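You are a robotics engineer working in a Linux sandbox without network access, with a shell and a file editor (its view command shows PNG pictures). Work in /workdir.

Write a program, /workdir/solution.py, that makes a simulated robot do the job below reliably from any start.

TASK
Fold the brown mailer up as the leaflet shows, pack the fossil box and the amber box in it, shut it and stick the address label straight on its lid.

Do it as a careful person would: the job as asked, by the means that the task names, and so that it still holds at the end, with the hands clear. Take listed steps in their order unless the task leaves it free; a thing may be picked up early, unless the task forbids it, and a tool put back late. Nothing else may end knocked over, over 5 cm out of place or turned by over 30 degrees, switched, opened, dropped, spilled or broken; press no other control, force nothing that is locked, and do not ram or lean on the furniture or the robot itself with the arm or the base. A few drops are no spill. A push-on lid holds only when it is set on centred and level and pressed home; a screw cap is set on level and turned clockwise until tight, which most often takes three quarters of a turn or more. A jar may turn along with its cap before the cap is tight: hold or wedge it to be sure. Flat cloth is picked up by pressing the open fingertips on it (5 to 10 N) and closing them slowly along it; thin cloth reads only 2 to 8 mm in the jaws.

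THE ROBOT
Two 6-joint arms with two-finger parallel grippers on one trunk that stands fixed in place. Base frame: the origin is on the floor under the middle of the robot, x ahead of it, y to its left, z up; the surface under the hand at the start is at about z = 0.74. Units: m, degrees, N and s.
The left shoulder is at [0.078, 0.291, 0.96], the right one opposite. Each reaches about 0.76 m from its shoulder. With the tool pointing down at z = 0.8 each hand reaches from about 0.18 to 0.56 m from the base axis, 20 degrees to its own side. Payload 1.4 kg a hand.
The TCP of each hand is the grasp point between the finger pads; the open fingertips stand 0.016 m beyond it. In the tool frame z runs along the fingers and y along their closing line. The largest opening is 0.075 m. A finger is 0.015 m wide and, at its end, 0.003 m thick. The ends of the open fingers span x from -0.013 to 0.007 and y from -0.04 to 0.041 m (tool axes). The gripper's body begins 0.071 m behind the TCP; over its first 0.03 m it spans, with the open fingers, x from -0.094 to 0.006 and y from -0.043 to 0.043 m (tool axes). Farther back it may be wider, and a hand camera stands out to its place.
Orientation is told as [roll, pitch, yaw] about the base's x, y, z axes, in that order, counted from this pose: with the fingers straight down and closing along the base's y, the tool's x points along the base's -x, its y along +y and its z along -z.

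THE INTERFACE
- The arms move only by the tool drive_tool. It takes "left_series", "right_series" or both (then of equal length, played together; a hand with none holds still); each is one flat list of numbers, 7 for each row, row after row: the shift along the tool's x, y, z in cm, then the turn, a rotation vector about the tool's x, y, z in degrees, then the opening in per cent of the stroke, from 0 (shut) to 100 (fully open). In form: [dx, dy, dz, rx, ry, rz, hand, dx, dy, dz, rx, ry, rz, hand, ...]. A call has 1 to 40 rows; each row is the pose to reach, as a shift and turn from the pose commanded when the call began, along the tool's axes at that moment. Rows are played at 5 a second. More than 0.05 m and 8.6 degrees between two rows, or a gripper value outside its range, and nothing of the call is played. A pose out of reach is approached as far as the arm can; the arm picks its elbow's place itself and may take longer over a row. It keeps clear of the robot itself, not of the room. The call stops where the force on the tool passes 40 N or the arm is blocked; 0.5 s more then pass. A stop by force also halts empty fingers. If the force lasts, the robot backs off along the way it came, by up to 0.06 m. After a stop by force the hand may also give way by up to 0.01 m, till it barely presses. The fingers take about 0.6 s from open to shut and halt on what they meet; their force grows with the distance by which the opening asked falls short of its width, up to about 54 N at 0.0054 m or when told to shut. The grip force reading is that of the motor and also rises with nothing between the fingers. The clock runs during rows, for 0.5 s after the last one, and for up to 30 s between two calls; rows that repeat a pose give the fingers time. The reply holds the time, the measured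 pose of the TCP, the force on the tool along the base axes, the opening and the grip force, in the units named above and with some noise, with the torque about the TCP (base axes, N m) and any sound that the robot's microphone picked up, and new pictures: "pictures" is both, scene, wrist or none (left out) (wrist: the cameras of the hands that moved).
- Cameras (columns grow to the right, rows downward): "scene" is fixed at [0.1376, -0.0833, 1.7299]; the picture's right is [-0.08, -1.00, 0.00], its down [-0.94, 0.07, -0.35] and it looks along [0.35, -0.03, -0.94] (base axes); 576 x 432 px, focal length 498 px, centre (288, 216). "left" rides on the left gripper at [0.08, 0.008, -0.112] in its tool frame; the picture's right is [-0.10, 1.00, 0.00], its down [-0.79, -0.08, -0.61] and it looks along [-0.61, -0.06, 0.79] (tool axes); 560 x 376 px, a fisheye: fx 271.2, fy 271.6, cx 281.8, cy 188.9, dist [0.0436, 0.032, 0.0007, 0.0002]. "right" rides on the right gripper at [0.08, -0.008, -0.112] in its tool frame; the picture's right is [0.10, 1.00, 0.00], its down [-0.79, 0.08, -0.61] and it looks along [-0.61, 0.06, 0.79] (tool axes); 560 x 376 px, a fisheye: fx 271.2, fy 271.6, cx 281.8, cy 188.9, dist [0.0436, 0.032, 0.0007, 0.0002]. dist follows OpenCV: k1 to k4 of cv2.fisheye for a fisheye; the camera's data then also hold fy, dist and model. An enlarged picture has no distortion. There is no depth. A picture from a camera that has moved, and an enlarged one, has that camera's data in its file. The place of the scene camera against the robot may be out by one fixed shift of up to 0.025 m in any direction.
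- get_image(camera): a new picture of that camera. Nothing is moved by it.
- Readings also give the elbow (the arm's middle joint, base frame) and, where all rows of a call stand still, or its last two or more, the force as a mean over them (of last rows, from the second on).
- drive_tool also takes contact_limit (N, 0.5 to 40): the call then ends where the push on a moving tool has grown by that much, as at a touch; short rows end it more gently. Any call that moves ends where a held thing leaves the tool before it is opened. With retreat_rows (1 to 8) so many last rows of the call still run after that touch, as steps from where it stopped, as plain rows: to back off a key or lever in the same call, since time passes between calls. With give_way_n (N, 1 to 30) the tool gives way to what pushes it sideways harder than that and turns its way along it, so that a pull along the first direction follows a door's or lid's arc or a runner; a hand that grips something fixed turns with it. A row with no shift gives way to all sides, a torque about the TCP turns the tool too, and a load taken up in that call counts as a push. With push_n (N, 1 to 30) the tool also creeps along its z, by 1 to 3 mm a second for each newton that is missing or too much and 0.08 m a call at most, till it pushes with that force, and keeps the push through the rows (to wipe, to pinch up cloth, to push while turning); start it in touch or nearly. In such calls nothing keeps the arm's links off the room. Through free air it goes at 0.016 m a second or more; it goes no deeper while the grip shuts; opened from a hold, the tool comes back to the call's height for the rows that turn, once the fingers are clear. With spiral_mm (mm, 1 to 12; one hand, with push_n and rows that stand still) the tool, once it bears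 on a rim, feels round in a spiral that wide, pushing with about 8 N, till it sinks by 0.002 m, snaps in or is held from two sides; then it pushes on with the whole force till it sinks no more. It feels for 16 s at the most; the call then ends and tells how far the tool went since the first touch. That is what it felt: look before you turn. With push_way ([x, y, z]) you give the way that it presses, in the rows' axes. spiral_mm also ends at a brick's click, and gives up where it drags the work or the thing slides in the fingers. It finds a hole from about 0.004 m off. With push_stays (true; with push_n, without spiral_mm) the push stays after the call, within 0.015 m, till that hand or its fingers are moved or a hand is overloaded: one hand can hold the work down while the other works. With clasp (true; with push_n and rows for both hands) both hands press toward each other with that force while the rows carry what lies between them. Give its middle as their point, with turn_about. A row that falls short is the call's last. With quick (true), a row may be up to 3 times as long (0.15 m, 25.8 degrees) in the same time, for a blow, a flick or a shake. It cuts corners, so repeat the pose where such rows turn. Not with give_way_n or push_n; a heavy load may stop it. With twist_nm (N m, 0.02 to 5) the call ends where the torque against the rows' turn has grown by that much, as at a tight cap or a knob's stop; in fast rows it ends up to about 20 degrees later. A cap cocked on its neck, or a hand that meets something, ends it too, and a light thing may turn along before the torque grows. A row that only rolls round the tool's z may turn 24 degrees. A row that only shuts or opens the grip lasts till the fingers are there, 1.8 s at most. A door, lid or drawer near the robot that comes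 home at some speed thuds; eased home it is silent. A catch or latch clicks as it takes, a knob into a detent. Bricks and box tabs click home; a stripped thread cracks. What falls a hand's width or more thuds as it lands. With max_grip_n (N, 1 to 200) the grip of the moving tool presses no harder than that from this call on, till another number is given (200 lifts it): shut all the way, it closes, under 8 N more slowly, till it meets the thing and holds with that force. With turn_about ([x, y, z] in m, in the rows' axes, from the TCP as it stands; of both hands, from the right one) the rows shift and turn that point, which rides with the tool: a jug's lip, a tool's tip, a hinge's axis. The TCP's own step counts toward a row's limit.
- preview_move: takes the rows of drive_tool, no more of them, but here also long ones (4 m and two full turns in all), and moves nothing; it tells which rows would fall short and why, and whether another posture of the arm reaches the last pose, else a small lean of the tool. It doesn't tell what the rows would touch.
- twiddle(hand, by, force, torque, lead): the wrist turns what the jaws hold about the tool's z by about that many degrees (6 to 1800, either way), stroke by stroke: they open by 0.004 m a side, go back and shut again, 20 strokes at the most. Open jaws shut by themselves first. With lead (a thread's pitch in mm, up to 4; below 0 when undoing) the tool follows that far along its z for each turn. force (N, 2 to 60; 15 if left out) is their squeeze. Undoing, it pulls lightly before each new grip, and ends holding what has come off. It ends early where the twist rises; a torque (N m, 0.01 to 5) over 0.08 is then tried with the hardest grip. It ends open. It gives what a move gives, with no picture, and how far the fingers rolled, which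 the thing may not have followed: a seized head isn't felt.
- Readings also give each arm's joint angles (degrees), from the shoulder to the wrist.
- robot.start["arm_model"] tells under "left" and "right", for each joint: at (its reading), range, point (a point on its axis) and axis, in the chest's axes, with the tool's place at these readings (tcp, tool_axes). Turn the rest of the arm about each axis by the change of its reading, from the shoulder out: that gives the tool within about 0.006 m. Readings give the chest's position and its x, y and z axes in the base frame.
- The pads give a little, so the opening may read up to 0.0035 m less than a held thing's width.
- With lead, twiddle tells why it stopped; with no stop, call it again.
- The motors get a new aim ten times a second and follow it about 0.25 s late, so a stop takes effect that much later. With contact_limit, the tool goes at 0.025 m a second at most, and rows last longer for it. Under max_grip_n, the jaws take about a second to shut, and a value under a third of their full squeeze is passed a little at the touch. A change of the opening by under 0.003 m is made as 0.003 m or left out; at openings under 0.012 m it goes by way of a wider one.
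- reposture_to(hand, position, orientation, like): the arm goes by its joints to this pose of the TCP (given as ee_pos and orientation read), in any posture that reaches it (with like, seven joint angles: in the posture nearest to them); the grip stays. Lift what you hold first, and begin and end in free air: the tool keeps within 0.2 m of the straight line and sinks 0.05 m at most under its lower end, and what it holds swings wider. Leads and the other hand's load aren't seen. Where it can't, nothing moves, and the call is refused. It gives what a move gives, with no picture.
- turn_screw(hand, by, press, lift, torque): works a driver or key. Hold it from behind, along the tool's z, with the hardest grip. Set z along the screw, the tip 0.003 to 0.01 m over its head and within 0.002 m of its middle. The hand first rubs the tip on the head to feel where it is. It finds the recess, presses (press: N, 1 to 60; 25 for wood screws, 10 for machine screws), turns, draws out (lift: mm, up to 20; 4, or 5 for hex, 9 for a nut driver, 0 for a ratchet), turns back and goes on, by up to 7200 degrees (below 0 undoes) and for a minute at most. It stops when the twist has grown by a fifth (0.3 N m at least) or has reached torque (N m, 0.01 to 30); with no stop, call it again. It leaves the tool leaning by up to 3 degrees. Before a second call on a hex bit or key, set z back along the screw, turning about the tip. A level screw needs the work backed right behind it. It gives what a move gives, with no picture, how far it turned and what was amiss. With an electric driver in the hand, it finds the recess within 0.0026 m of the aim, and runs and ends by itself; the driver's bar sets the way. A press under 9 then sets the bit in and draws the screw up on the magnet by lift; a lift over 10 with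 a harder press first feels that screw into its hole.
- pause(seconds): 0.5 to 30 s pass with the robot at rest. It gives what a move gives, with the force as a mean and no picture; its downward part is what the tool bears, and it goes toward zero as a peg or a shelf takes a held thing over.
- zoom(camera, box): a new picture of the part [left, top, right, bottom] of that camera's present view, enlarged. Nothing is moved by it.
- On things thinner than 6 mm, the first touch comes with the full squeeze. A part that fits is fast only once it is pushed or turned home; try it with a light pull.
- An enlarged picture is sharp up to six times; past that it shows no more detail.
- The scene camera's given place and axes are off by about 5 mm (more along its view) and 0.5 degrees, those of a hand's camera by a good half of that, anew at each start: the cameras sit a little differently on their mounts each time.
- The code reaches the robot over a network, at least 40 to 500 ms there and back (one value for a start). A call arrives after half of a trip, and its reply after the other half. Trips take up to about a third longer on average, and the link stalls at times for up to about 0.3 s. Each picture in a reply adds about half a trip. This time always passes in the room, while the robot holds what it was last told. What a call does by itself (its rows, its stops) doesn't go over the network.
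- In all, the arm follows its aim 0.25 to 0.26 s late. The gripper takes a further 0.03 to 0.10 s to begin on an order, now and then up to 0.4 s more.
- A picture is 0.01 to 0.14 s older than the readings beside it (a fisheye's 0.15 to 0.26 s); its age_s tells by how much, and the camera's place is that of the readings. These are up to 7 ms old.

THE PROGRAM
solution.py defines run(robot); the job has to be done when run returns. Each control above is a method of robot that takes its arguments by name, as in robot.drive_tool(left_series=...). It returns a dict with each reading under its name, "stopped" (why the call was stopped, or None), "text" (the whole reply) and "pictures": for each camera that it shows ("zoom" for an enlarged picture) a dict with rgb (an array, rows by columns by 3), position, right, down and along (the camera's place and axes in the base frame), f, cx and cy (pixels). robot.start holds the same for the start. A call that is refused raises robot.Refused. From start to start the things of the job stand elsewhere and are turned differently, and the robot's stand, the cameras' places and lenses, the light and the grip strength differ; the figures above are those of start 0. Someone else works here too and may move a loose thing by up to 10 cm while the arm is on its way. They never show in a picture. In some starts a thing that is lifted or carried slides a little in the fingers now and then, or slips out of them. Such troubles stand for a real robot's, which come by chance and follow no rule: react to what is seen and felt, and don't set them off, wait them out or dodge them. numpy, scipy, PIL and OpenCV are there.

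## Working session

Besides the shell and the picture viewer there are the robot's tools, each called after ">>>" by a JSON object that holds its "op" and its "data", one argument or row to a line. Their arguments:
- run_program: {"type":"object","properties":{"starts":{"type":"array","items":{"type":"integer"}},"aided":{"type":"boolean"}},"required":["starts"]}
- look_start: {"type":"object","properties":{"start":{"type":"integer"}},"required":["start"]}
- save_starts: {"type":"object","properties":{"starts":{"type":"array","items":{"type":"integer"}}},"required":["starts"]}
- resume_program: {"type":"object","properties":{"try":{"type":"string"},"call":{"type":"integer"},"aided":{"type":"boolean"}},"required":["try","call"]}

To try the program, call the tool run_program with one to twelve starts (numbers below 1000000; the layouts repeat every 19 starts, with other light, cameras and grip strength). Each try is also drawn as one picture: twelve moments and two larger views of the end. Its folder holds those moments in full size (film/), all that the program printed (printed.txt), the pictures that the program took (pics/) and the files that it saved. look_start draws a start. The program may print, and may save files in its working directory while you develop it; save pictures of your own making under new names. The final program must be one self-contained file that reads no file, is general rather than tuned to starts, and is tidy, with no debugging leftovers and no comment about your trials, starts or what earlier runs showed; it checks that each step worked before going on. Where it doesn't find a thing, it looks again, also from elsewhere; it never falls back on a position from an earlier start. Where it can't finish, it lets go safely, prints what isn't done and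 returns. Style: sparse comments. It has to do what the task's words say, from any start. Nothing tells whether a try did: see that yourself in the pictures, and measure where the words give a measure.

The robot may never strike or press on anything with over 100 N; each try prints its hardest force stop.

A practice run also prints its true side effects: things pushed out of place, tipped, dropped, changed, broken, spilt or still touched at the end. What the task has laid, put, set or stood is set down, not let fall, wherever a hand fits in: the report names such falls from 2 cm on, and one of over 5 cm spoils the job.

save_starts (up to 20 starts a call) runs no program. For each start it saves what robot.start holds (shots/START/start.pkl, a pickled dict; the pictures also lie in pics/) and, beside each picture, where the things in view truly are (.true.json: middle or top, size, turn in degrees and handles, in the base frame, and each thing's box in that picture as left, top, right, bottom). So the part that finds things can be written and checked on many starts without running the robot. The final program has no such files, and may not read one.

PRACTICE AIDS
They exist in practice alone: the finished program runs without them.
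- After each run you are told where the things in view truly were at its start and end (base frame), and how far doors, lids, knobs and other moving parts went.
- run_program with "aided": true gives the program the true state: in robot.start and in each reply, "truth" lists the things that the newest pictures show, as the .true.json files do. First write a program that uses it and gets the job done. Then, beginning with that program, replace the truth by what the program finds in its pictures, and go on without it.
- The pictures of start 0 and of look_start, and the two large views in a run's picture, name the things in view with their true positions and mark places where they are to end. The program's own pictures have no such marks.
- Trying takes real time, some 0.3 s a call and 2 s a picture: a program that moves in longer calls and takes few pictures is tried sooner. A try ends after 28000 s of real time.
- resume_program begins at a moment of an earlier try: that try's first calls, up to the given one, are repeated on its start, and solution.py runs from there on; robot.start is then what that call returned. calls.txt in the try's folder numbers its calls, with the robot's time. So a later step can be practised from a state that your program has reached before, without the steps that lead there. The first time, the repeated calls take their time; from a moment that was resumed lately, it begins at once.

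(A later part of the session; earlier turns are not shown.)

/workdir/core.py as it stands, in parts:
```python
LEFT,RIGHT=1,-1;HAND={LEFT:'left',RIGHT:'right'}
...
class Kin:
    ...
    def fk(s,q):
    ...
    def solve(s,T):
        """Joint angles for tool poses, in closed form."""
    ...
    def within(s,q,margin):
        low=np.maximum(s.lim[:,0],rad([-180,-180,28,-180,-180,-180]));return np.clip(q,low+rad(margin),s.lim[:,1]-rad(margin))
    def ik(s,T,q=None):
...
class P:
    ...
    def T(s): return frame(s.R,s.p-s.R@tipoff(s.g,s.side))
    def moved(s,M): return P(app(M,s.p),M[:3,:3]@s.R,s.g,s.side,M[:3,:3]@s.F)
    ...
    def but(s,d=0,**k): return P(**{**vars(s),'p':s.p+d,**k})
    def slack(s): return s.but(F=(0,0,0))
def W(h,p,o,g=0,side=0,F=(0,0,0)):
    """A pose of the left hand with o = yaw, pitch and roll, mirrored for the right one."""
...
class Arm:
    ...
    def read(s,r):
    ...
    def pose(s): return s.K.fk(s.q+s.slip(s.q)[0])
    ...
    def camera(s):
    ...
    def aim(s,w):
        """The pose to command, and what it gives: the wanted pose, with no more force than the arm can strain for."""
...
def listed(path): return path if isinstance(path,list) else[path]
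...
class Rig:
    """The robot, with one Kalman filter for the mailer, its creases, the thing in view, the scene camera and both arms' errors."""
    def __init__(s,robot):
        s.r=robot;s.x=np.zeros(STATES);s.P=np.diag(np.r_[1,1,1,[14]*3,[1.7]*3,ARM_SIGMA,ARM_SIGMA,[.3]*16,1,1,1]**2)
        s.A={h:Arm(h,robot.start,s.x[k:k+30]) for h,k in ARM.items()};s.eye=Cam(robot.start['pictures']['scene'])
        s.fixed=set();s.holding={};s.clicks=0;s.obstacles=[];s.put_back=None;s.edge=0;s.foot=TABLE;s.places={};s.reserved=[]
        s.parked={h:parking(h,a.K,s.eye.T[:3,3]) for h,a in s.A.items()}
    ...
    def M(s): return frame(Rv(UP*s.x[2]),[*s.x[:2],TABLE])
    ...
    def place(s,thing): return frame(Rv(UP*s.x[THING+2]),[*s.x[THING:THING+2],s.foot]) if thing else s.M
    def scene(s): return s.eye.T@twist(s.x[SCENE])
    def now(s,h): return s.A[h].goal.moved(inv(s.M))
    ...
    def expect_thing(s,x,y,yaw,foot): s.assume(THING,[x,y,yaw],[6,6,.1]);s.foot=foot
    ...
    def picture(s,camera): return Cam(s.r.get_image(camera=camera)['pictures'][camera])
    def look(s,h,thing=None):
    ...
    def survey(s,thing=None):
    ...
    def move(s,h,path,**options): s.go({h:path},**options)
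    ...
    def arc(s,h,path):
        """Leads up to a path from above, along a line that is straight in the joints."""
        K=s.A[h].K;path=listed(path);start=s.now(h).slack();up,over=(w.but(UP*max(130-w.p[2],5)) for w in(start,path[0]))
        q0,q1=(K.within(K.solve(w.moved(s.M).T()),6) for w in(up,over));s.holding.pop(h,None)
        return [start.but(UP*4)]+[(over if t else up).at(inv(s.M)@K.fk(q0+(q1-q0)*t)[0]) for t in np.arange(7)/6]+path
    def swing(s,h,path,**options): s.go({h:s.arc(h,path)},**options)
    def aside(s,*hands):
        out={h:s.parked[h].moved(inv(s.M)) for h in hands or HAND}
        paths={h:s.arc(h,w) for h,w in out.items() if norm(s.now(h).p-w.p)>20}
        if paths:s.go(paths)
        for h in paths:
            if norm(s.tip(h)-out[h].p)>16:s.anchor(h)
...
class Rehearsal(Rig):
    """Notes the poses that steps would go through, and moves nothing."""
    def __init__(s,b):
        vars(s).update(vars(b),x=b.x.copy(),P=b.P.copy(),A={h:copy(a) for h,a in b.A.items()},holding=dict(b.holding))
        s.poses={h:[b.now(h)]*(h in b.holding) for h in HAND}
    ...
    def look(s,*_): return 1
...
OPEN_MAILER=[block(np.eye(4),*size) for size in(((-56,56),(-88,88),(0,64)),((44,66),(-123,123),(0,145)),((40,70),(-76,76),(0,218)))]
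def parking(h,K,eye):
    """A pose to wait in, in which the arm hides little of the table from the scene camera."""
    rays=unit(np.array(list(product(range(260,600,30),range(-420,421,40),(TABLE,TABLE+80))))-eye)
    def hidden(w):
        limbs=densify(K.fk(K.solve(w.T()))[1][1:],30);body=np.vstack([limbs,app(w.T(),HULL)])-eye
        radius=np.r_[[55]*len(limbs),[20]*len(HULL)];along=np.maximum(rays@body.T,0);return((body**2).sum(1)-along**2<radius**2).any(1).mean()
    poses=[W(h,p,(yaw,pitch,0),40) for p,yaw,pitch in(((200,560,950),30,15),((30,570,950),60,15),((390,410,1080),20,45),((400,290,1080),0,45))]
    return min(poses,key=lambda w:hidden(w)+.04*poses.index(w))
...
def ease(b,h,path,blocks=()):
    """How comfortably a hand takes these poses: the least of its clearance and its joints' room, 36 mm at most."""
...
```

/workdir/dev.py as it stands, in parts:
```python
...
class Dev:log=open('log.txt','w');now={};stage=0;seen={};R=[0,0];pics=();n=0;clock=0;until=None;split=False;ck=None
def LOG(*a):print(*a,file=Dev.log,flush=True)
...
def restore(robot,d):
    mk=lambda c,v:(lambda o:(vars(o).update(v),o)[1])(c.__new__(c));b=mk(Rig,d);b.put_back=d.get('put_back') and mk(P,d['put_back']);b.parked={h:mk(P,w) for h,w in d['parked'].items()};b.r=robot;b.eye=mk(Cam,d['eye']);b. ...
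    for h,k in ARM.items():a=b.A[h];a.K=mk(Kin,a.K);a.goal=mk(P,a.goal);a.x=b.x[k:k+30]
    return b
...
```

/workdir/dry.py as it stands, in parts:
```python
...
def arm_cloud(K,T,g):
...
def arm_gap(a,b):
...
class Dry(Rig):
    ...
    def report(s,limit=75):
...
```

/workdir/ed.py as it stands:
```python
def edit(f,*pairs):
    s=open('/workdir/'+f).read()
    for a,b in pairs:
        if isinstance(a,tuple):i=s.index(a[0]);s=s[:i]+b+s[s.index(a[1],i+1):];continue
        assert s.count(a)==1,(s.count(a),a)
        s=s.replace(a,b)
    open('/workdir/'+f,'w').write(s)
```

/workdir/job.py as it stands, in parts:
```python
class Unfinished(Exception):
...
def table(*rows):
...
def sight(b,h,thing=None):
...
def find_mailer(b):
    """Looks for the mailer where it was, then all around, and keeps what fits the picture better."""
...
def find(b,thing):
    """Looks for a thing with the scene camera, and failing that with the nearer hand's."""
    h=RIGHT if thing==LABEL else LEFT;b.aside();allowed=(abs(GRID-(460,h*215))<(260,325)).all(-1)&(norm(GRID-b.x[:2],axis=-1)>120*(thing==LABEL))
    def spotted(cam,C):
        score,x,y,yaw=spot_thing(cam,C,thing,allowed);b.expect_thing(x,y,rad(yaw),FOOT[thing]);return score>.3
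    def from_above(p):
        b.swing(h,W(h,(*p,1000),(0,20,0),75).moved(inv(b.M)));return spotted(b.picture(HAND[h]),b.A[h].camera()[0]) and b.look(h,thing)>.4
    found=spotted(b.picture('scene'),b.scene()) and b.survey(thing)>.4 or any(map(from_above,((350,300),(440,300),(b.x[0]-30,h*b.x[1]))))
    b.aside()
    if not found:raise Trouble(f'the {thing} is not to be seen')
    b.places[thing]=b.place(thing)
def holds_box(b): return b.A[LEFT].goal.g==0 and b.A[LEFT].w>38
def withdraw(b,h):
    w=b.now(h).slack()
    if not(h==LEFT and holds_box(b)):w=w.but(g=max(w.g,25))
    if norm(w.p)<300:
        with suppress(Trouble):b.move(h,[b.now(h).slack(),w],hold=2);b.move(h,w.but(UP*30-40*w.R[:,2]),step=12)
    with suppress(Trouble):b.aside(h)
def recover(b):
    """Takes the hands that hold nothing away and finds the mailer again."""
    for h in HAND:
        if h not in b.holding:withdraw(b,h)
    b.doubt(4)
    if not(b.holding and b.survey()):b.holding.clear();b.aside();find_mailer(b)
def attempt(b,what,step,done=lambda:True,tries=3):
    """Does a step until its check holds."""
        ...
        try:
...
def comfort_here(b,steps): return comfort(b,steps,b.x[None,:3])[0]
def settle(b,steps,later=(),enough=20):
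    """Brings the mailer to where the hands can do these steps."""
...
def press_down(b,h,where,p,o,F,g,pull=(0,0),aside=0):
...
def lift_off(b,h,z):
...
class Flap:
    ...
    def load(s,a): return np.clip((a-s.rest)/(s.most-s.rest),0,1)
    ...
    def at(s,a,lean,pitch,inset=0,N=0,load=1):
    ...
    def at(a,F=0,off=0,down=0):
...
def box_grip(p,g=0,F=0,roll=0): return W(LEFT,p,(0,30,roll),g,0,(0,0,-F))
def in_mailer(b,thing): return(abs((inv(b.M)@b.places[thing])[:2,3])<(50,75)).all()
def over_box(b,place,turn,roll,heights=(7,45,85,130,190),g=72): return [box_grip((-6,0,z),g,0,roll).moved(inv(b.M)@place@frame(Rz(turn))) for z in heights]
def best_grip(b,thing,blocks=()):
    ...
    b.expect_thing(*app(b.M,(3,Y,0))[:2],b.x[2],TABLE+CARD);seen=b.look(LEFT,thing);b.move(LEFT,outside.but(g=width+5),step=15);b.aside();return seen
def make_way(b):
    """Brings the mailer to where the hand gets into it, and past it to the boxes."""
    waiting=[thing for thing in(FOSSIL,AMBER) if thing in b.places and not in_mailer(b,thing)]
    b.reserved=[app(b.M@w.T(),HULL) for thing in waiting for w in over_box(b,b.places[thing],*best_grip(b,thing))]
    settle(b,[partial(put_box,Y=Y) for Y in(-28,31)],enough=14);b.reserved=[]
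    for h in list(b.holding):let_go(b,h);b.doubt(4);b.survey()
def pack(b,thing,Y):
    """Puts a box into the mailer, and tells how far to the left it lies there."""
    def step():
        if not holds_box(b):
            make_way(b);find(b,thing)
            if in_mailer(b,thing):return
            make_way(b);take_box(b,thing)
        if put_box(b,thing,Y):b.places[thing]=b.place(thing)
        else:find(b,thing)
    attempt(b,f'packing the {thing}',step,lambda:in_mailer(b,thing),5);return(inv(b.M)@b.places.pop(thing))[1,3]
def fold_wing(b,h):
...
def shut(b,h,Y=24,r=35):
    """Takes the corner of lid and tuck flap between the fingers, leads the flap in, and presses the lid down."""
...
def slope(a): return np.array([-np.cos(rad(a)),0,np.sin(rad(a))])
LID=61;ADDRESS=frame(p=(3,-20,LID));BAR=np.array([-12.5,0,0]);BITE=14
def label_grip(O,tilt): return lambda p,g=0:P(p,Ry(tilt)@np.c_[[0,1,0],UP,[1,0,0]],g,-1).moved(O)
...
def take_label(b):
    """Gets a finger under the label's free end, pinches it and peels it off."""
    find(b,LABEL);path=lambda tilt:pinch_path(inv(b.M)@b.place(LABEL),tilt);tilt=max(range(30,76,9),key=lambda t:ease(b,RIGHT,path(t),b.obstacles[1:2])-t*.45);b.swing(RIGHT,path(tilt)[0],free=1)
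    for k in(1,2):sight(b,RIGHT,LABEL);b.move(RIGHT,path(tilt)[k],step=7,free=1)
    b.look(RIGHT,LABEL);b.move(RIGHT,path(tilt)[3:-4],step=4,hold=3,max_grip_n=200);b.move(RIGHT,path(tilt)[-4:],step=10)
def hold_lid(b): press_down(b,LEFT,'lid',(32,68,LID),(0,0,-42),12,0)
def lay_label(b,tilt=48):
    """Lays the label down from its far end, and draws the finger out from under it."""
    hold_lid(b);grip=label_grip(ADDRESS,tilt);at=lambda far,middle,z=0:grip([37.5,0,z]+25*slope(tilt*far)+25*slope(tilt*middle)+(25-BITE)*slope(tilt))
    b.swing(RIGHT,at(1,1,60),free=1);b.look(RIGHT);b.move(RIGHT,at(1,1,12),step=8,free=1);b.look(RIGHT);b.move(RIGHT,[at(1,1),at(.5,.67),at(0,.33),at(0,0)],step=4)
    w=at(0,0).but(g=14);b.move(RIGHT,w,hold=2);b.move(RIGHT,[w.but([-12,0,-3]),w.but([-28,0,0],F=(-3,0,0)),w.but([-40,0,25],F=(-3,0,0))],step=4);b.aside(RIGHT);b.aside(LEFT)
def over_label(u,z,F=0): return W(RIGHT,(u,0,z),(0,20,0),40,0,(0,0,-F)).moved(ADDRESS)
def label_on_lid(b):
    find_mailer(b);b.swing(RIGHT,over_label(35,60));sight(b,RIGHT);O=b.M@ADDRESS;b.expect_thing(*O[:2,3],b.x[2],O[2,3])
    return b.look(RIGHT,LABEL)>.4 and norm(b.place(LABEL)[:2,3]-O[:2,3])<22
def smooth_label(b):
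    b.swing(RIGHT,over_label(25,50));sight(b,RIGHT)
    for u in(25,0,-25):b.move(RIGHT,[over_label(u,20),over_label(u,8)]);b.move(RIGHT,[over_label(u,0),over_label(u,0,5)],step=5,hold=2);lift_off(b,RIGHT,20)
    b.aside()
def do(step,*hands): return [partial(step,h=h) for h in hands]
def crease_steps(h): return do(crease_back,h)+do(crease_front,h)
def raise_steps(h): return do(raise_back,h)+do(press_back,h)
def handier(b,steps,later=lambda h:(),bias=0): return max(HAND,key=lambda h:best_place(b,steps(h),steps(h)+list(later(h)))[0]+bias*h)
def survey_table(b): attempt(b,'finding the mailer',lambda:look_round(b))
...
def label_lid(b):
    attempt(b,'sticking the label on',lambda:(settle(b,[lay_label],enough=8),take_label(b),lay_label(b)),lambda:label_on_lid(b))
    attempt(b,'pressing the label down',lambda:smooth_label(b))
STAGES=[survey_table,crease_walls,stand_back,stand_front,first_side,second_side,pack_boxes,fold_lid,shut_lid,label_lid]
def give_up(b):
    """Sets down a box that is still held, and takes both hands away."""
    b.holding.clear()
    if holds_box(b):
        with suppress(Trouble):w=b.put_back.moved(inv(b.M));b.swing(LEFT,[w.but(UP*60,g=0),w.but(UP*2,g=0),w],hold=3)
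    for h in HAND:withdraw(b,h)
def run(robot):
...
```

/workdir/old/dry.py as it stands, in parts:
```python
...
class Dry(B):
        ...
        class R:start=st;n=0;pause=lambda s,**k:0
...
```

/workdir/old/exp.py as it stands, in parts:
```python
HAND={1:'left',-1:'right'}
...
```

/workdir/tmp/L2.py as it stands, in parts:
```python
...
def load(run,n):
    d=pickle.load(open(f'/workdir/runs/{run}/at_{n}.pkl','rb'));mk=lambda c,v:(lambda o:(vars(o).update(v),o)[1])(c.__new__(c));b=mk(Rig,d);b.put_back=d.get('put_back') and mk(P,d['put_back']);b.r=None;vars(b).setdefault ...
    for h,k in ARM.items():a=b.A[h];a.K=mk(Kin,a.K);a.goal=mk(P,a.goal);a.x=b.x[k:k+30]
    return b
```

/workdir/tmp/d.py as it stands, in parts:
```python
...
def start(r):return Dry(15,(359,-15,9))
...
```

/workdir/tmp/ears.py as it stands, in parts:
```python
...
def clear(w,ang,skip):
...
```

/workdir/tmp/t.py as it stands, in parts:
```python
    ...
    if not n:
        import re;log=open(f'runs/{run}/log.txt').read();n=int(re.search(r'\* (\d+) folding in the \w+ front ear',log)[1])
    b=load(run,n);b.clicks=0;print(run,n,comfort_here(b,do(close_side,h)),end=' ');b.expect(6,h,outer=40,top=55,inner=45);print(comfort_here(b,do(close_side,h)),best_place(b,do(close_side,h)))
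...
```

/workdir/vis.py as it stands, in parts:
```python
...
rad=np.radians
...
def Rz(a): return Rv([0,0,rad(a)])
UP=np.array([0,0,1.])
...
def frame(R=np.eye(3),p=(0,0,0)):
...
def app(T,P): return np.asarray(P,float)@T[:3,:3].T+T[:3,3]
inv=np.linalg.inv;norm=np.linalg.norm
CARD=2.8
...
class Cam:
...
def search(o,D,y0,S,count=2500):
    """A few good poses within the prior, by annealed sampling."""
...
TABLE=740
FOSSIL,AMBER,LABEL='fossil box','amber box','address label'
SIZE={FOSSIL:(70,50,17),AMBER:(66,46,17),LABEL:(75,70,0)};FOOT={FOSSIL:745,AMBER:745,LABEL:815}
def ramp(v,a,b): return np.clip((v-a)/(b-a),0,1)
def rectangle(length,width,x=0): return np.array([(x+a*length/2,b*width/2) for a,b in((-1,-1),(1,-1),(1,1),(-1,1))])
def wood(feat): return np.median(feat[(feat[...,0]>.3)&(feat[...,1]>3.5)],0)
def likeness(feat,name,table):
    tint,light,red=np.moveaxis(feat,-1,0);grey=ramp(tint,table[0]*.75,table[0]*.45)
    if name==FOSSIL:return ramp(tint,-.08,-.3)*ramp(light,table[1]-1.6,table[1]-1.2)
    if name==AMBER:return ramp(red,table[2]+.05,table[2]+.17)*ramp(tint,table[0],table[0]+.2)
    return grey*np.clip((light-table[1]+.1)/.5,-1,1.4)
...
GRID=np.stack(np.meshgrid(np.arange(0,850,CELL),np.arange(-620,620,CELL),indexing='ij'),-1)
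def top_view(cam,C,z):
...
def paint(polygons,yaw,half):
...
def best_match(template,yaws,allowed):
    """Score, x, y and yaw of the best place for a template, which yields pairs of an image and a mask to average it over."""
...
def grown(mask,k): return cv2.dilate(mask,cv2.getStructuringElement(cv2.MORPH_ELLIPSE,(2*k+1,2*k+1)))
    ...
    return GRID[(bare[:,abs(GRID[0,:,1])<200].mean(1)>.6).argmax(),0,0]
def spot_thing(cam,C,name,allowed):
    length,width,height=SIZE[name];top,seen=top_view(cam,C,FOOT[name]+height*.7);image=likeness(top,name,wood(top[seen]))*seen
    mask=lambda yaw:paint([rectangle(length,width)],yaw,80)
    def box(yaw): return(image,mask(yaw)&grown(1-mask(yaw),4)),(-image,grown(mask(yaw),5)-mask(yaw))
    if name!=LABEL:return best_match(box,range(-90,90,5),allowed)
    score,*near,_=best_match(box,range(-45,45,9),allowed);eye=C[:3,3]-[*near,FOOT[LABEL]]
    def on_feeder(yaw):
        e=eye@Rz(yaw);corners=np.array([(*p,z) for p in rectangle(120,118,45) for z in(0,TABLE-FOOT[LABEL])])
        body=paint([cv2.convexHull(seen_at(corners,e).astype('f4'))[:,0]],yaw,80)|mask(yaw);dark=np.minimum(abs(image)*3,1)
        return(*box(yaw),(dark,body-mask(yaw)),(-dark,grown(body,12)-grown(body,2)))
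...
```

View /workdir/tmp/a.png

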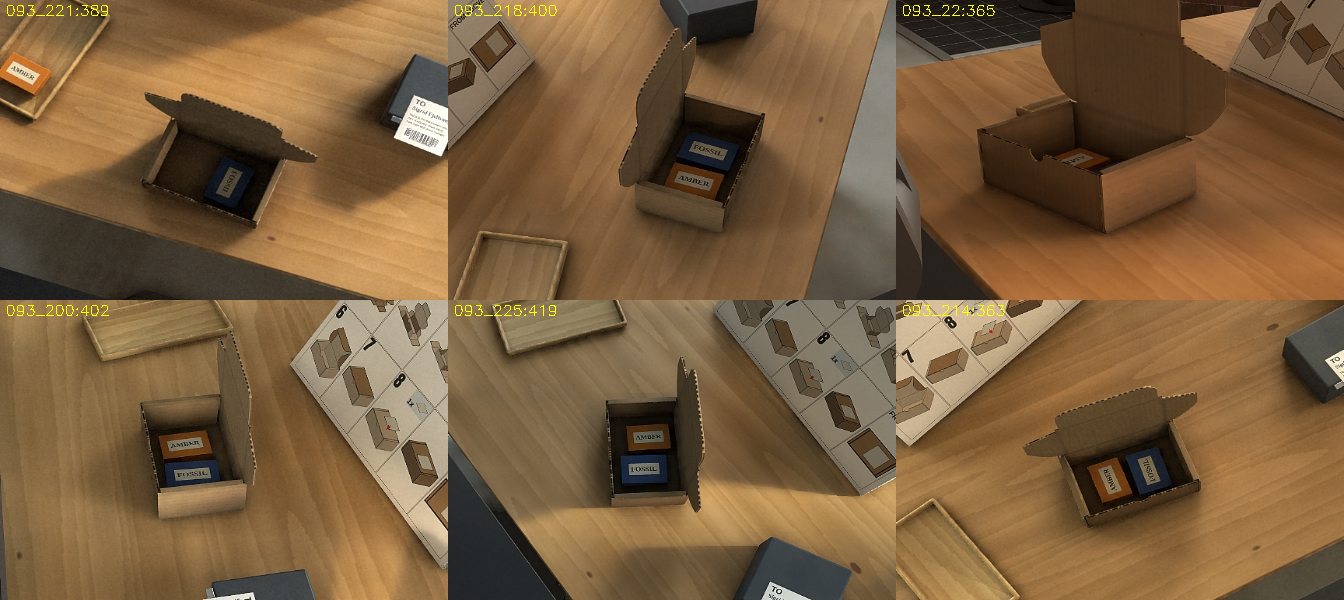

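```bash
cd /workdir && grep -E "ALL DONE|END" runs/093*/log.txt | cut -c6-110; python3 - <<'E'
from ed import edit
edit('vis.py',("ramp(light,table[1]-1.6,table[1]-1.2)","ramp(light,table[1]-2.1,table[1]-1.7)"))
edit('core.py',
("        low=np.maximum(s.lim[:,0],rad([-180,-180,28,-180,-180,-180]));return np.clip(q,low+rad(margin),s.lim[:,1]-rad(margin))",
 "        \"\"\"Keeps angles off the joints' limits, and the arm off its full stretch.\"\"\"\n        q=q+max(rad(28+margin)-q[2],0)*np.array([0,-.5,1,-.5,0,0]);return np.clip(q,s.lim[:,0]+rad(margin),s.lim[:,1]-rad(margin))"),
(("        K=s.A[h].K;path=listed(path);start","    def swing("),
'''        K=s.A[h].K;path=listed(path);start=s.now(h).slack().but(UP*4);up,over=(w.but(UP*max(130-w.p[2],5)) for w in(start,path[0]))
        joints=lambda w,margin:K.within(K.ik(w.moved(s.M).T())[0],margin);pose=lambda w,q:w.at(inv(s.M)@K.fk(q)[0]);s.holding.pop(h,None)
        q0,q1=joints(up,6),joints(over,6);return [pose(start,joints(start,-3))]+[pose(over if t else up,q0+(q1-q0)*t) for t in np.arange(7)/6]+path
'''))
edit('job.py',
(("    def from_above(p):","    b.aside()\n    if not found"),
'''    def from_above(x,y,pitch):
        with suppress(Trouble):
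            b.swing(h,W(h,(x,y,990),(0,pitch,0),75).moved(inv(b.M)))
            return spotted(b.picture(HAND[h]),b.A[h].camera()[0]) and b.look(h,thing)>enough
    views=(340,300,8),(450,300,15),(b.x[0]+10,h*b.x[1],8);enough=.6 if thing==LABEL else .4
    found=spotted(b.picture('scene'),b.scene()) and b.survey(thing)>enough or any(from_above(*view) for view in views)
'''),
(("def over_box(","def make_way("),
'''def over_box(b,place,turn,roll,heights=(4,45,85,130,190),g=72,F=0):
    """Poses above a box; the high ones lie nearer to the arm."""
    nearer=np.clip([400,300,0]-place[:3,3],-150,150)*[1,1,0]/300
    return [box_grip((-6,0,z),g,F,roll).moved(place@frame(Rz(turn))).but(nearer*max(z-85,0)).moved(inv(b.M)) for z in heights]
def best_grip(b,thing,blocks=()):
    """The turn and the roll of the hand with which a box is easiest to take."""
    worth=lambda how:min(ease(b,LEFT,over_box(b,b.places[thing],*how),[*b.obstacles[1:],*blocks]),24)-abs(how[1])/2
    return max(product((0,180),(0,-6,6,-12,12)),key=worth)
def take_box(b,thing):
    how=best_grip(b,thing,[(O@inv(b.M),half) for O,half in OPEN_MAILER]);at=lambda *heights,**grip:over_box(b,b.place(thing),*how,heights,**grip)
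    held=partial(b.check_pinch,LEFT,SIZE[thing][1]-6,SIZE[thing][1]+4)
    b.swing(LEFT,at(190,85),free=1);sight(b,LEFT,thing);b.move(LEFT,at(40),free=1);sight(b,LEFT,thing)
    b.move(LEFT,at(9)+at(5,F=2),step=12);b.put_back=b.A[LEFT].goal;b.move(LEFT,at(4,g=0,F=2),hold=4,max_grip_n=14);held()
    b.move(LEFT,at(25,g=0),step=12);held();b.move(LEFT,at(85,190,g=0))
def put_box(b,thing=FOSSIL,Y=-28):
    """Sets the held box down in the mailer; tells whether it is then seen there."""
    width=SIZE[thing][1];held=partial(b.check_pinch,LEFT,width-6,width+4);at=lambda X,z,*grip:box_grip((X,Y,z),*grip);outside=box_grip((-45,170,185))
    b.swing(LEFT,outside);held();b.move(LEFT,at(-20,90),free=1);held();sight(b,LEFT)
    b.move(LEFT,[at(-5,55),at(-3,12)],step=12);held();b.move(LEFT,at(-3,6,0,2),step=4,hold=2);b.move(LEFT,at(-3,6,width+5,1),hold=6)
    b.move(LEFT,[box_grip(p,width+5) for p in((-5,Y*.85,40),(-25,Y*.7,90))],step=15,max_grip_n=200)
    b.expect_thing(*app(b.M,(3,Y,0))[:2],b.x[2],TABLE+CARD);seen=b.look(LEFT,thing);b.move(LEFT,outside.but(g=width+5),step=15);b.aside();return seen
'''),
('''        if put_box(b,thing,Y):b.places[thing]=b.place(thing)
        else:find(b,thing)
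''','''        seen=put_box(b,thing,Y);b.places[thing]=b.place(thing)
        if not seen:
            with suppress(Trouble):find(b,thing)  # The walls may hide it; it is only fetched again if it shows outside.
'''),
(("def hold_lid(","def do("),
'''def lay_label(b,tilt=48):
    """Lays the label down from its far end, holds it there, and draws the finger out from under it."""
    grip=label_grip(ADDRESS,tilt);at=lambda far,middle,z=0:grip([37.5,0,z]+25*slope(tilt*far)+25*slope(tilt*middle)+(25-BITE)*slope(tilt))
    b.swing(RIGHT,at(1,1,60),free=1);b.look(RIGHT) or find_mailer(b);b.move(RIGHT,at(1,1,12),step=8,free=1);b.look(RIGHT)
    b.move(RIGHT,[at(1,1),at(.5,.67),at(0,.33),at(0,0),at(0,0).but(F=-UP*1.5)],step=4,hold=2)
    with suppress(Trouble):press_down(b,LEFT,'label',(31,5,LID),(-60,30,-20),9,0)
    w=at(0,0).but(g=14);b.move(RIGHT,w,hold=2);b.move(RIGHT,[w.but([-12,0,-3]),w.but([-28,0,0],F=(-3,0,0)),w.but([-40,0,25],F=(-3,0,0))],step=4)
    b.aside(RIGHT);b.aside(LEFT)
def label_on_lid(b):
    """Looks for the label on the lid, and notes where it lies."""
    find_mailer(b);score,*p=spot_address(b.picture('scene'),b.scene(),b.M@frame(p=UP*LID));b.places[LABEL]=frame(b.M[:3,:3],[*p,TABLE+LID]);return score>.4
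def smooth_label(b,h):
    X,Y=np.clip((inv(b.M)@b.places[LABEL])[:2,3],(-20,-45),(20,45));at=lambda u,z,F=0:W(h,(X+u,h*Y,LID+z),(0,20,0),40,0,(0,0,-F))
    b.swing(h,at(25,50),free=1);sight(b,h)
    for u in(25,0,-25):b.move(h,[at(u,20),at(u,8)]);b.move(h,[at(u,0),at(u,0,5)],step=5,hold=2);lift_off(b,h,20)
    b.aside()
'''),
("    attempt(b,'pressing the label down',lambda:smooth_label(b))","    h=max(HAND,key=lambda h:comfort_here(b,do(smooth_label,h)));attempt(b,'pressing the label down',lambda:smooth_label(b,h))"))
edit('vis.py',("def spot_thing(",'''def spot_address(cam,C,lid):
    top,seen=top_view(cam,C,lid[2,3]);image=likeness(top,LABEL,wood(top[seen]))*seen;yaw=np.degrees(np.arctan2(lid[1,0],lid[0,0]))
    mask=paint([rectangle(*SIZE[LABEL][:2])],yaw,30)
    return best_match(lambda _:((image,mask),(-image,grown(mask,4)-mask)),[yaw],norm(GRID-lid[:2,3],axis=-1)<70)[:3]
def spot_thing('''))
E
cat > tmp/la.py <<'E'
exec(open('tmp/L2.py').read())
import json
for d in sorted(glob.glob('runs/093*')+glob.glob('runs/090*')):
    L=open(d+'/log.txt').read();m=re.search(r'STAGE 9 call (\d+)',L)
    if not m:continue
    b=load(d[5:],int(m[1]));out=[]
    for f in sorted(glob.glob(d+'/pics/*_scene.png'))[-3:]:
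        raw=json.load(open(f[:-3]+'json'));raw['rgb']=cv2.imread(f)[:,:,::-1];s,*p=spot_address(Cam(raw),b.scene(),b.M@frame(p=UP*LID));out.append(f"{f[-13:-10]}:{s:.2f}{app(inv(b.M),[*p,0])[:2].round()}")
    print(d[5:],m[1],*out)
E
python3 tmp/la.py
```

```text
093_start200/log.txt:* END 520 Unfinished('sticking the label on') [('rest', 1065), ('label_lid', 983), (
093_start209/log.txt:* ALL DONE 511 1528.8
093_start210/log.txt:* END 579 Unfinished('sticking the label on') [('rest', 1065), ('label_lid', 983), (
093_start211/log.txt:* END 82 Unfinished('finding the mailer') [('rest', 1065), ('survey_table', 958), ('
093_start214/log.txt:* ALL DONE 477 1377.1
093_start215/log.txt:* ALL DONE 492 1428.0
093_start218/log.txt:* ALL DONE 518 1669.4
093_start22/log.txt:* END 483 Unfinished('sticking the label on') [('rest', 1065), ('label_lid', 983), ('
093_start221/log.txt:* END 418 Unfinished('packing the fossil box') [('pack_boxes', 973), ('pack', 893), 
093_start225/log.txt:* ALL DONE 566 1656.2
093_start226/log.txt:* END 482 Trouble('[460.  88. 865.] is out of reach for the right arm') [('recover',
093_start227/log.txt:* END 379 Unfinished('packing the fossil box') [('pack_boxes', 973), ('pack', 893), 
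090_start22 427 485:0.43[26. 43.] 494:0.44[40. 49.] 496:0.44[40. 49.]
090_start23 518 599:0.00[-19.  63.] 623:1.00[  7. -13.] 638:1.00[  7. -13.]
090_start26 501 567:0.00[63. 29.] 571:0.00[ 9. -3.] 573:0.00[6. 5.]
090_start32 440 492:0.00[10. 38.] 516:1.18[  3. -21.] 531:1.19[  3. -21.]
090_start33 425 477:0.01[-6. 35.] 501:1.16[  8. -18.] 516:1.16[  8. -18.]
090_start34 433 483:0.01[ -9. -31.] 507:1.13[  6. -22.] 522:1.14[  6. -22.]
090_start37 443 501:0.01[-11. -33.] 525:0.01[-11. -33.] 528:0.01[-11. -33.]
090_start49 462 513:0.00[-23. -32.] 537:1.09[  2. -19.] 552:1.10[  2. -19.]
093_start200 473 558:1.14[  5. -19.] 567:1.14[  5. -19.] 576:1.14[  5. -19.]
093_start209 465 420:0.13[20.  0.] 519:0.01[-9. 34.] 566:1.14[  4. -22.]
093_start210 487 572:1.11[-34. -17.] 605:1.12[-34. -17.] 636:1.12[-31. -18.]
093_start214 437 487:0.00[-18.  64.] 489:0.00[-56.  40.] 530:1.16[ -0. -19.]
093_start215 452 506:0.00[-11.  37.] 508:0.00[-9. 35.] 549:1.12[  3. -17.]
093_start218 471 433:0.13[-19. -30.] 529:0.00[ -7. -51.] 577:1.25[ 10. -16.]
093_start22 441 508:0.00[-20.  67.] 522:0.00[-41. -53.] 536:0.00[41. 52.]
093_start225 518 574:0.01[ -1. -33.] 605:0.92[  5. -23.] 622:0.92[  5. -23.]
093_start226 451 503:0.00[-36. -34.] 528:1.15[ 11. -19.] 534:1.00[22. 39.]
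```

```bash
cd /workdir && python3 - <<'E'
from ed import edit
edit('core.py',
("s.fixed=set();s.holding={};","s.fixed=set();s.holding={};s.carrying=set();"),
("out={h:s.parked[h].moved(inv(s.M)) for h in hands or HAND}","out={h:s.parked[h].moved(inv(s.M)).but(g=0 if h in s.carrying else 40) for h in hands or HAND}"),
("holding=dict(b.holding))","holding=dict(b.holding),carrying=set())"),
("(yaw,pitch,0),40) for p,yaw","(yaw,pitch,0)) for p,yaw"))
edit('job.py',
(("def holds_box(","def recover("),
'''def withdraw(b,h):
    w=b.now(h).slack()
    if h==LEFT and b.A[h].w<38:b.carrying.discard(h)
    if h not in b.carrying:w=w.but(g=np.clip(b.A[h].w+22*(w.g<25),25,75))
    if norm(w.p)<300 or w.p[2]<90:
        with suppress(Trouble):b.move(h,[b.now(h).slack(),w],hold=4);b.move(h,w.but(UP*30-40*w.R[:,2]),step=12)
    with suppress(Trouble):b.aside(h)
'''),
("b.move(LEFT,at(25,g=0),step=12);held();","b.carrying.add(LEFT);b.move(LEFT,at(25,g=0),step=12);held();"),
("b.move(LEFT,at(-3,6,width+5,1),hold=6)","b.carrying.clear();b.move(LEFT,at(-3,6,width+5,1),hold=6)"),
("        if not holds_box(b):\n            make_way","        if not b.carrying:\n            make_way"),
("b.move(RIGHT,path(tilt)[-4:],step=10)","b.move(RIGHT,path(tilt)[-4:],step=10);b.carrying.add(RIGHT)"),
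("    w=at(0,0).but(g=14);","    b.carrying.clear();w=at(0,0).but(g=14);"),
("return score>.4\ndef smooth","return score>.65\ndef smooth"),
("    attempt(b,'sticking the label on',lambda:(settle(b,[lay_label],enough=8),take_label(b),lay_label(b)),lambda:label_on_lid(b))\n",
'''    def step():
        if not b.carrying:settle(b,[lay_label],enough=8);take_label(b)
        lay_label(b)
    attempt(b,'sticking the label on',step,lambda:label_on_lid(b))
'''),
("    if holds_box(b):\n        with suppress(Trouble):w=b.put_back.moved(inv(b.M));b.swing(LEFT,[w.but(UP*60,g=0),w.but(UP*2,g=0),w],hold=3)\n",
 "    if LEFT in b.carrying:\n        with suppress(Trouble):w=b.put_back.moved(inv(b.M));b.swing(LEFT,[w.but(UP*80,g=0),w.but(g=0),w],hold=3)\n    b.carrying.clear()\n"))
edit('tmp/L2.py',("vars(b).setdefault('reserved',[]);","vars(b).setdefault('reserved',[]);vars(b).setdefault('carrying',set());b.parked={h:mk(P,w) if isinstance(w,dict) else w for h,w in vars(b).get('parked',{}).items()};"))
edit('dev.py',("b=mk(Rig,d);b.put_back","b=mk(Rig,{'carrying':set(),**d});b.put_back"))
E
grep -n holds_box job.py; cat > tmp/reh.py <<'E'
exec(open('tmp/L2.py').read());exec(open('dry.py').read())
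b=load('093_start210',487);b.places={n:frame(Rz(10),[484,263,745]) for n in SIZE}
find=lambda b,t:1;find_mailer=lambda b:1;Rehearsal.anchor=lambda *a:1
for name,f in dict(take=lambda t:take_box(t,FOSSIL),put=put_box,shut=lambda t:shut(t,1),lab=take_label,lay=lay_label,sm=lambda t:smooth_label(t,1),wd=lambda t:withdraw(t,1),gu=give_up).items():
    t=Rehearsal(b);f(t);print(name,[len(v) for v in t.poses.values()],end='; ')
print()
for run in('093_start210','093_start226','093_start200','093_start214','093_start225','093_start22'):
    b=load(run,int(re.search(r'STAGE 9 call (\d+)',open(f'runs/{run}/log.txt').read())[1]));b.places[LABEL]=b.M@ADDRESS
    print(run,b.x[:3]*[1,1,57.3],comfort_here(b,[lay_label]),[comfort_here(b,do(smooth_label,h)) for h in HAND])
d=Dry(b);d.check_pinch=lambda *a:1;d.tip=lambda h:d.now(h).p;lay_label(d);d.report()
b=load('093_start227',322);b.places={FOSSIL:frame(Rz(-71),[616,301,745])};how=best_grip(b,FOSSIL);print(how,ease(b,1,over_box(b,b.places[FOSSIL],*how),b.obstacles[1:]))
E
python3 tmp/reh.py
```

```text
take [9, 0]; put [9, 0]; shut [22, 0]; lab [0, 16]; lay [5, 11]; sm [19, 0]; wd [0, 0]; gu [0, 0]; 
093_start210 [402.4  17.2  29.5] 36.0 [np.float64(36.0), np.float64(36.0)]
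093_start226 [418.   82.3  35.2] 36.0 [np.float64(36.0), np.float64(11.346622295368519)]
093_start200 [427.2  78.6  29.3] 36.0 [np.float64(36.0), np.float64(9.214529971233123)]
093_start214 [413.6  11.9  30. ] 36.0 [np.float64(36.0), np.float64(36.0)]
093_start225 [392.5 -20.3  29.2] 36.0 [np.float64(34.145986898198096), np.float64(36.0)]
093_start22 [407.9  55.5  30.5] 36.0 [np.float64(36.0), np.float64(36.0)]
   press_down<lay_label [1] 44 body body [0.7 0.7 0. ] [31.  5. 68.]
   bear<press_down [1] 47 body body [ 0.8  0.6 -0.2] [31.  5. 63.]
   lay_label<<module> [-1] 19 body tip [0.6 0.6 0.5] [-17. -20.  69.]
   aside<lay_label [-1] 48 body tip [ 0.9  0.5 -0.2] [-57. -20.  98.]
(0, 12) 35.598892433691844
```

```bash
cd /workdir && tail -8 dry.py | cut -c1-250; cat > tmp/lh.py <<'E'
exec(open('tmp/L2.py').read());exec(open('dry.py').read())
b=load('093_start22',441);tilt=48
grip=label_grip(ADDRESS,tilt);w=grip(np.array([37.5-50,0,0])+11*slope(tilt),14)
def cl(h,w,cmd):
    a=copy(b.A[h]);T=w.moved(b.M).T();a.qt=a.K.solve(T)
    return arm_cloud(a.K,a.aim(w.moved(b.M))[0] if cmd else T,w.g)
for p,o,F in(((31,5),(-60,30,-20),9),((31,5),(-60,30,-20),6),((31,5),(-60,20,-20),7),((31,5),(-45,20,-25),7),((31,5),(-45,30,-25),7),((31,5),(-30,20,-25),7),((31,5),(-30,10,-25),7),((31,5),(-45,10,-25),7),((31,5),(-45,15,-32),7)):
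    l=W(LEFT,(*p,LID),o,F=(0,0,-F));print('  ',p,o,F,*[[x if isinstance(x,str) else round(x) for x in arm_gap(cl(LEFT,l,c),cl(RIGHT,w,c))[:3]] for c in(0,1)],round(ease(b,LEFT,[l,l.but(UP*50)])))
E
python3 tmp/lh.py
```

```text
                for part,(pts,r) in arm_cloud(s.A[h].K,w.T(),w.g).items():
                    if part!='tip':s.note((tag,part,'room'),gap(pts,s.obstacles+TRUNK[:1])-r,s,h,w)
                    if not s.swinging and part in('tip','fing','body'):continue
                    for n,d in card_gaps(app(inv(s.M),pts),T).items():s.note((tag,part,n),d.min()-r,s,h,w)
        s.swinging=False
    def note(s,key,d,b,h,w):
        if d<s.limit and d<s.worst.get(key,[99])[0]:s.worst[key]=(round(float(d)),h,app(inv(s.M),w.p).round().tolist(),s.k)
    limit=14
   (31, 5) (-60, 30, -20) 9 [38, 'fing', 'tip'] [29, 'body', 'tip'] 36
   (31, 5) (-60, 30, -20) 6 [38, 'fing', 'tip'] [30, 'body', 'fing'] 36
   (31, 5) (-60, 20, -20) 7 [38, 'fing', 'tip'] [27, 'body', 'tip'] 36
   (31, 5) (-45, 20, -25) 7 [37, 'fing', 'tip'] [34, 'body', 'tip'] 36
   (31, 5) (-45, 30, -25) 7 [37, 'fing', 'tip'] [38, 'body', 'tip'] 36
   (31, 5) (-30, 20, -25) 7 [14, 'cam', 'cam'] [34, 'body', 'tip'] 36
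   (31, 5) (-30, 10, -25) 7 [16, 'cam', 'cam'] [32, 'body', 'tip'] 36
   (31, 5) (-45, 10, -25) 7 [38, 'fing', 'tip'] [32, 'body', 'tip'] 36
   (31, 5) (-45, 15, -32) 7 [39, 'tip', 'tip'] [42, 'body', 'tip'] 36
```

```bash
cd /workdir && python3 - <<'E'
from ed import edit
edit('job.py',("    with suppress(Trouble):press_down(b,LEFT,'label',(31,5,LID),(-60,30,-20),9,0)\n","    try:press_down(b,LEFT,'label',(32,7,LID),(-48,18,-32),7,0)\n    except Trouble:b.aside(LEFT)\n"))
E
python3 tmp/reh.py | tail -12; cat > tmp/inj3.py <<'E'
_sv=Rig.survey
def survey(s,thing=None):
    if thing and int(s.eye.T[0,3])%3==0:LOG('* INJECT no scene view of',thing);return 0
    return _sv(s,thing)
Rig.survey=survey
_put=put_box;Dev.dropped=0
def put_box(b,thing=FOSSIL,Y=-28):
    k=int(b.eye.T[1,3])%4
    if type(b) is Rig and int(b.eye.T[0,3])%3==1 and not Dev.dropped and thing==(FOSSIL,AMBER)[k%2]:
        Dev.dropped=1;LOG('* INJECT drop',thing,k);w=box_grip((-45,170,185)) if k<2 else b.now(LEFT)
        b.swing(LEFT,w);b.move(LEFT,w.but(g=60),hold=5);b.move(LEFT,w,hold=5)
    return _put(b,thing,Y)
E
python3 - <<'E'
import pickle,numpy as np
for n in (227,221,22,210,211,226,200,228,229,230,231,232,233,234,235,236):
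    p=np.array(pickle.load(open(f'/workdir/shots/{n}/start.pkl','rb'))['pictures']['scene']['position'])*1000;print(n,n%19,int(p[0])%3,int(p[1])%4,end=' | ')
E
python3 mk.py -x tmp/inj3.py 'rest(b)'
```

```text
take [9, 0]; put [9, 0]; shut [22, 0]; lab [0, 16]; lay [5, 11]; sm [19, 0]; wd [0, 0]; gu [0, 0]; 
093_start210 [402.4  17.2  29.5] 36.0 [np.float64(36.0), np.float64(36.0)]
093_start226 [418.   82.3  35.2] 36.0 [np.float64(36.0), np.float64(11.346622295368519)]
093_start200 [427.2  78.6  29.3] 36.0 [np.float64(36.0), np.float64(9.214529971233123)]
093_start214 [413.6  11.9  30. ] 36.0 [np.float64(36.0), np.float64(36.0)]
093_start225 [392.5 -20.3  29.2] 36.0 [np.float64(34.145986898198096), np.float64(36.0)]
093_start22 [407.9  55.5  30.5] 36.0 [np.float64(36.0), np.float64(36.0)]
   press_down<lay_label [1] 54 tip tip [1.  0.2 0.1] [32.  7. 63.]
   bear<press_down [1] 56 tip tip [ 0.9  0.3 -0.1] [32.  7. 62.]
   lay_label<<module> [-1] 35 body tip [0.6 0.7 0.4] [-17. -20.  69.]
   aside<lay_label [-1] 60 body tip [ 0.7  0.6 -0.4] [-57. -20.  98.]
(0, 12) 35.598892433691844
227 18 0 1 | 221 12 2 0 | Traceback (most recent call last):
  File "<stdin>", line 3, in <module>
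FileNotFoundError: [Errno 2] No such file or directory: '/workdir/shots/22/start.pkl'
```

```bash
cd /workdir && python3 - <<'E'
import pickle,numpy as np
for n in (210,211,226,200,228,229,230,231,232,233,234,235,236):
    p=np.array(pickle.load(open(f'/workdir/shots/{n}/start.pkl','rb'))['pictures']['scene']['position'])*1000;print(n,n%19,int(p[0])%3,int(p[1])%4,end=' | ')
E
```

```text
210 1 2 1 | 211 2 0 2 | 226 17 2 3 | 200 10 0 1 | 228 0 1 0 | 229 1 1 0 | 230 2 0 1 | 231 3 1 1 | 232 4 2 0 | 233 5 0 1 | 234 6 0 1 | 235 7 0 2 | 236 8 2 3 | 
```

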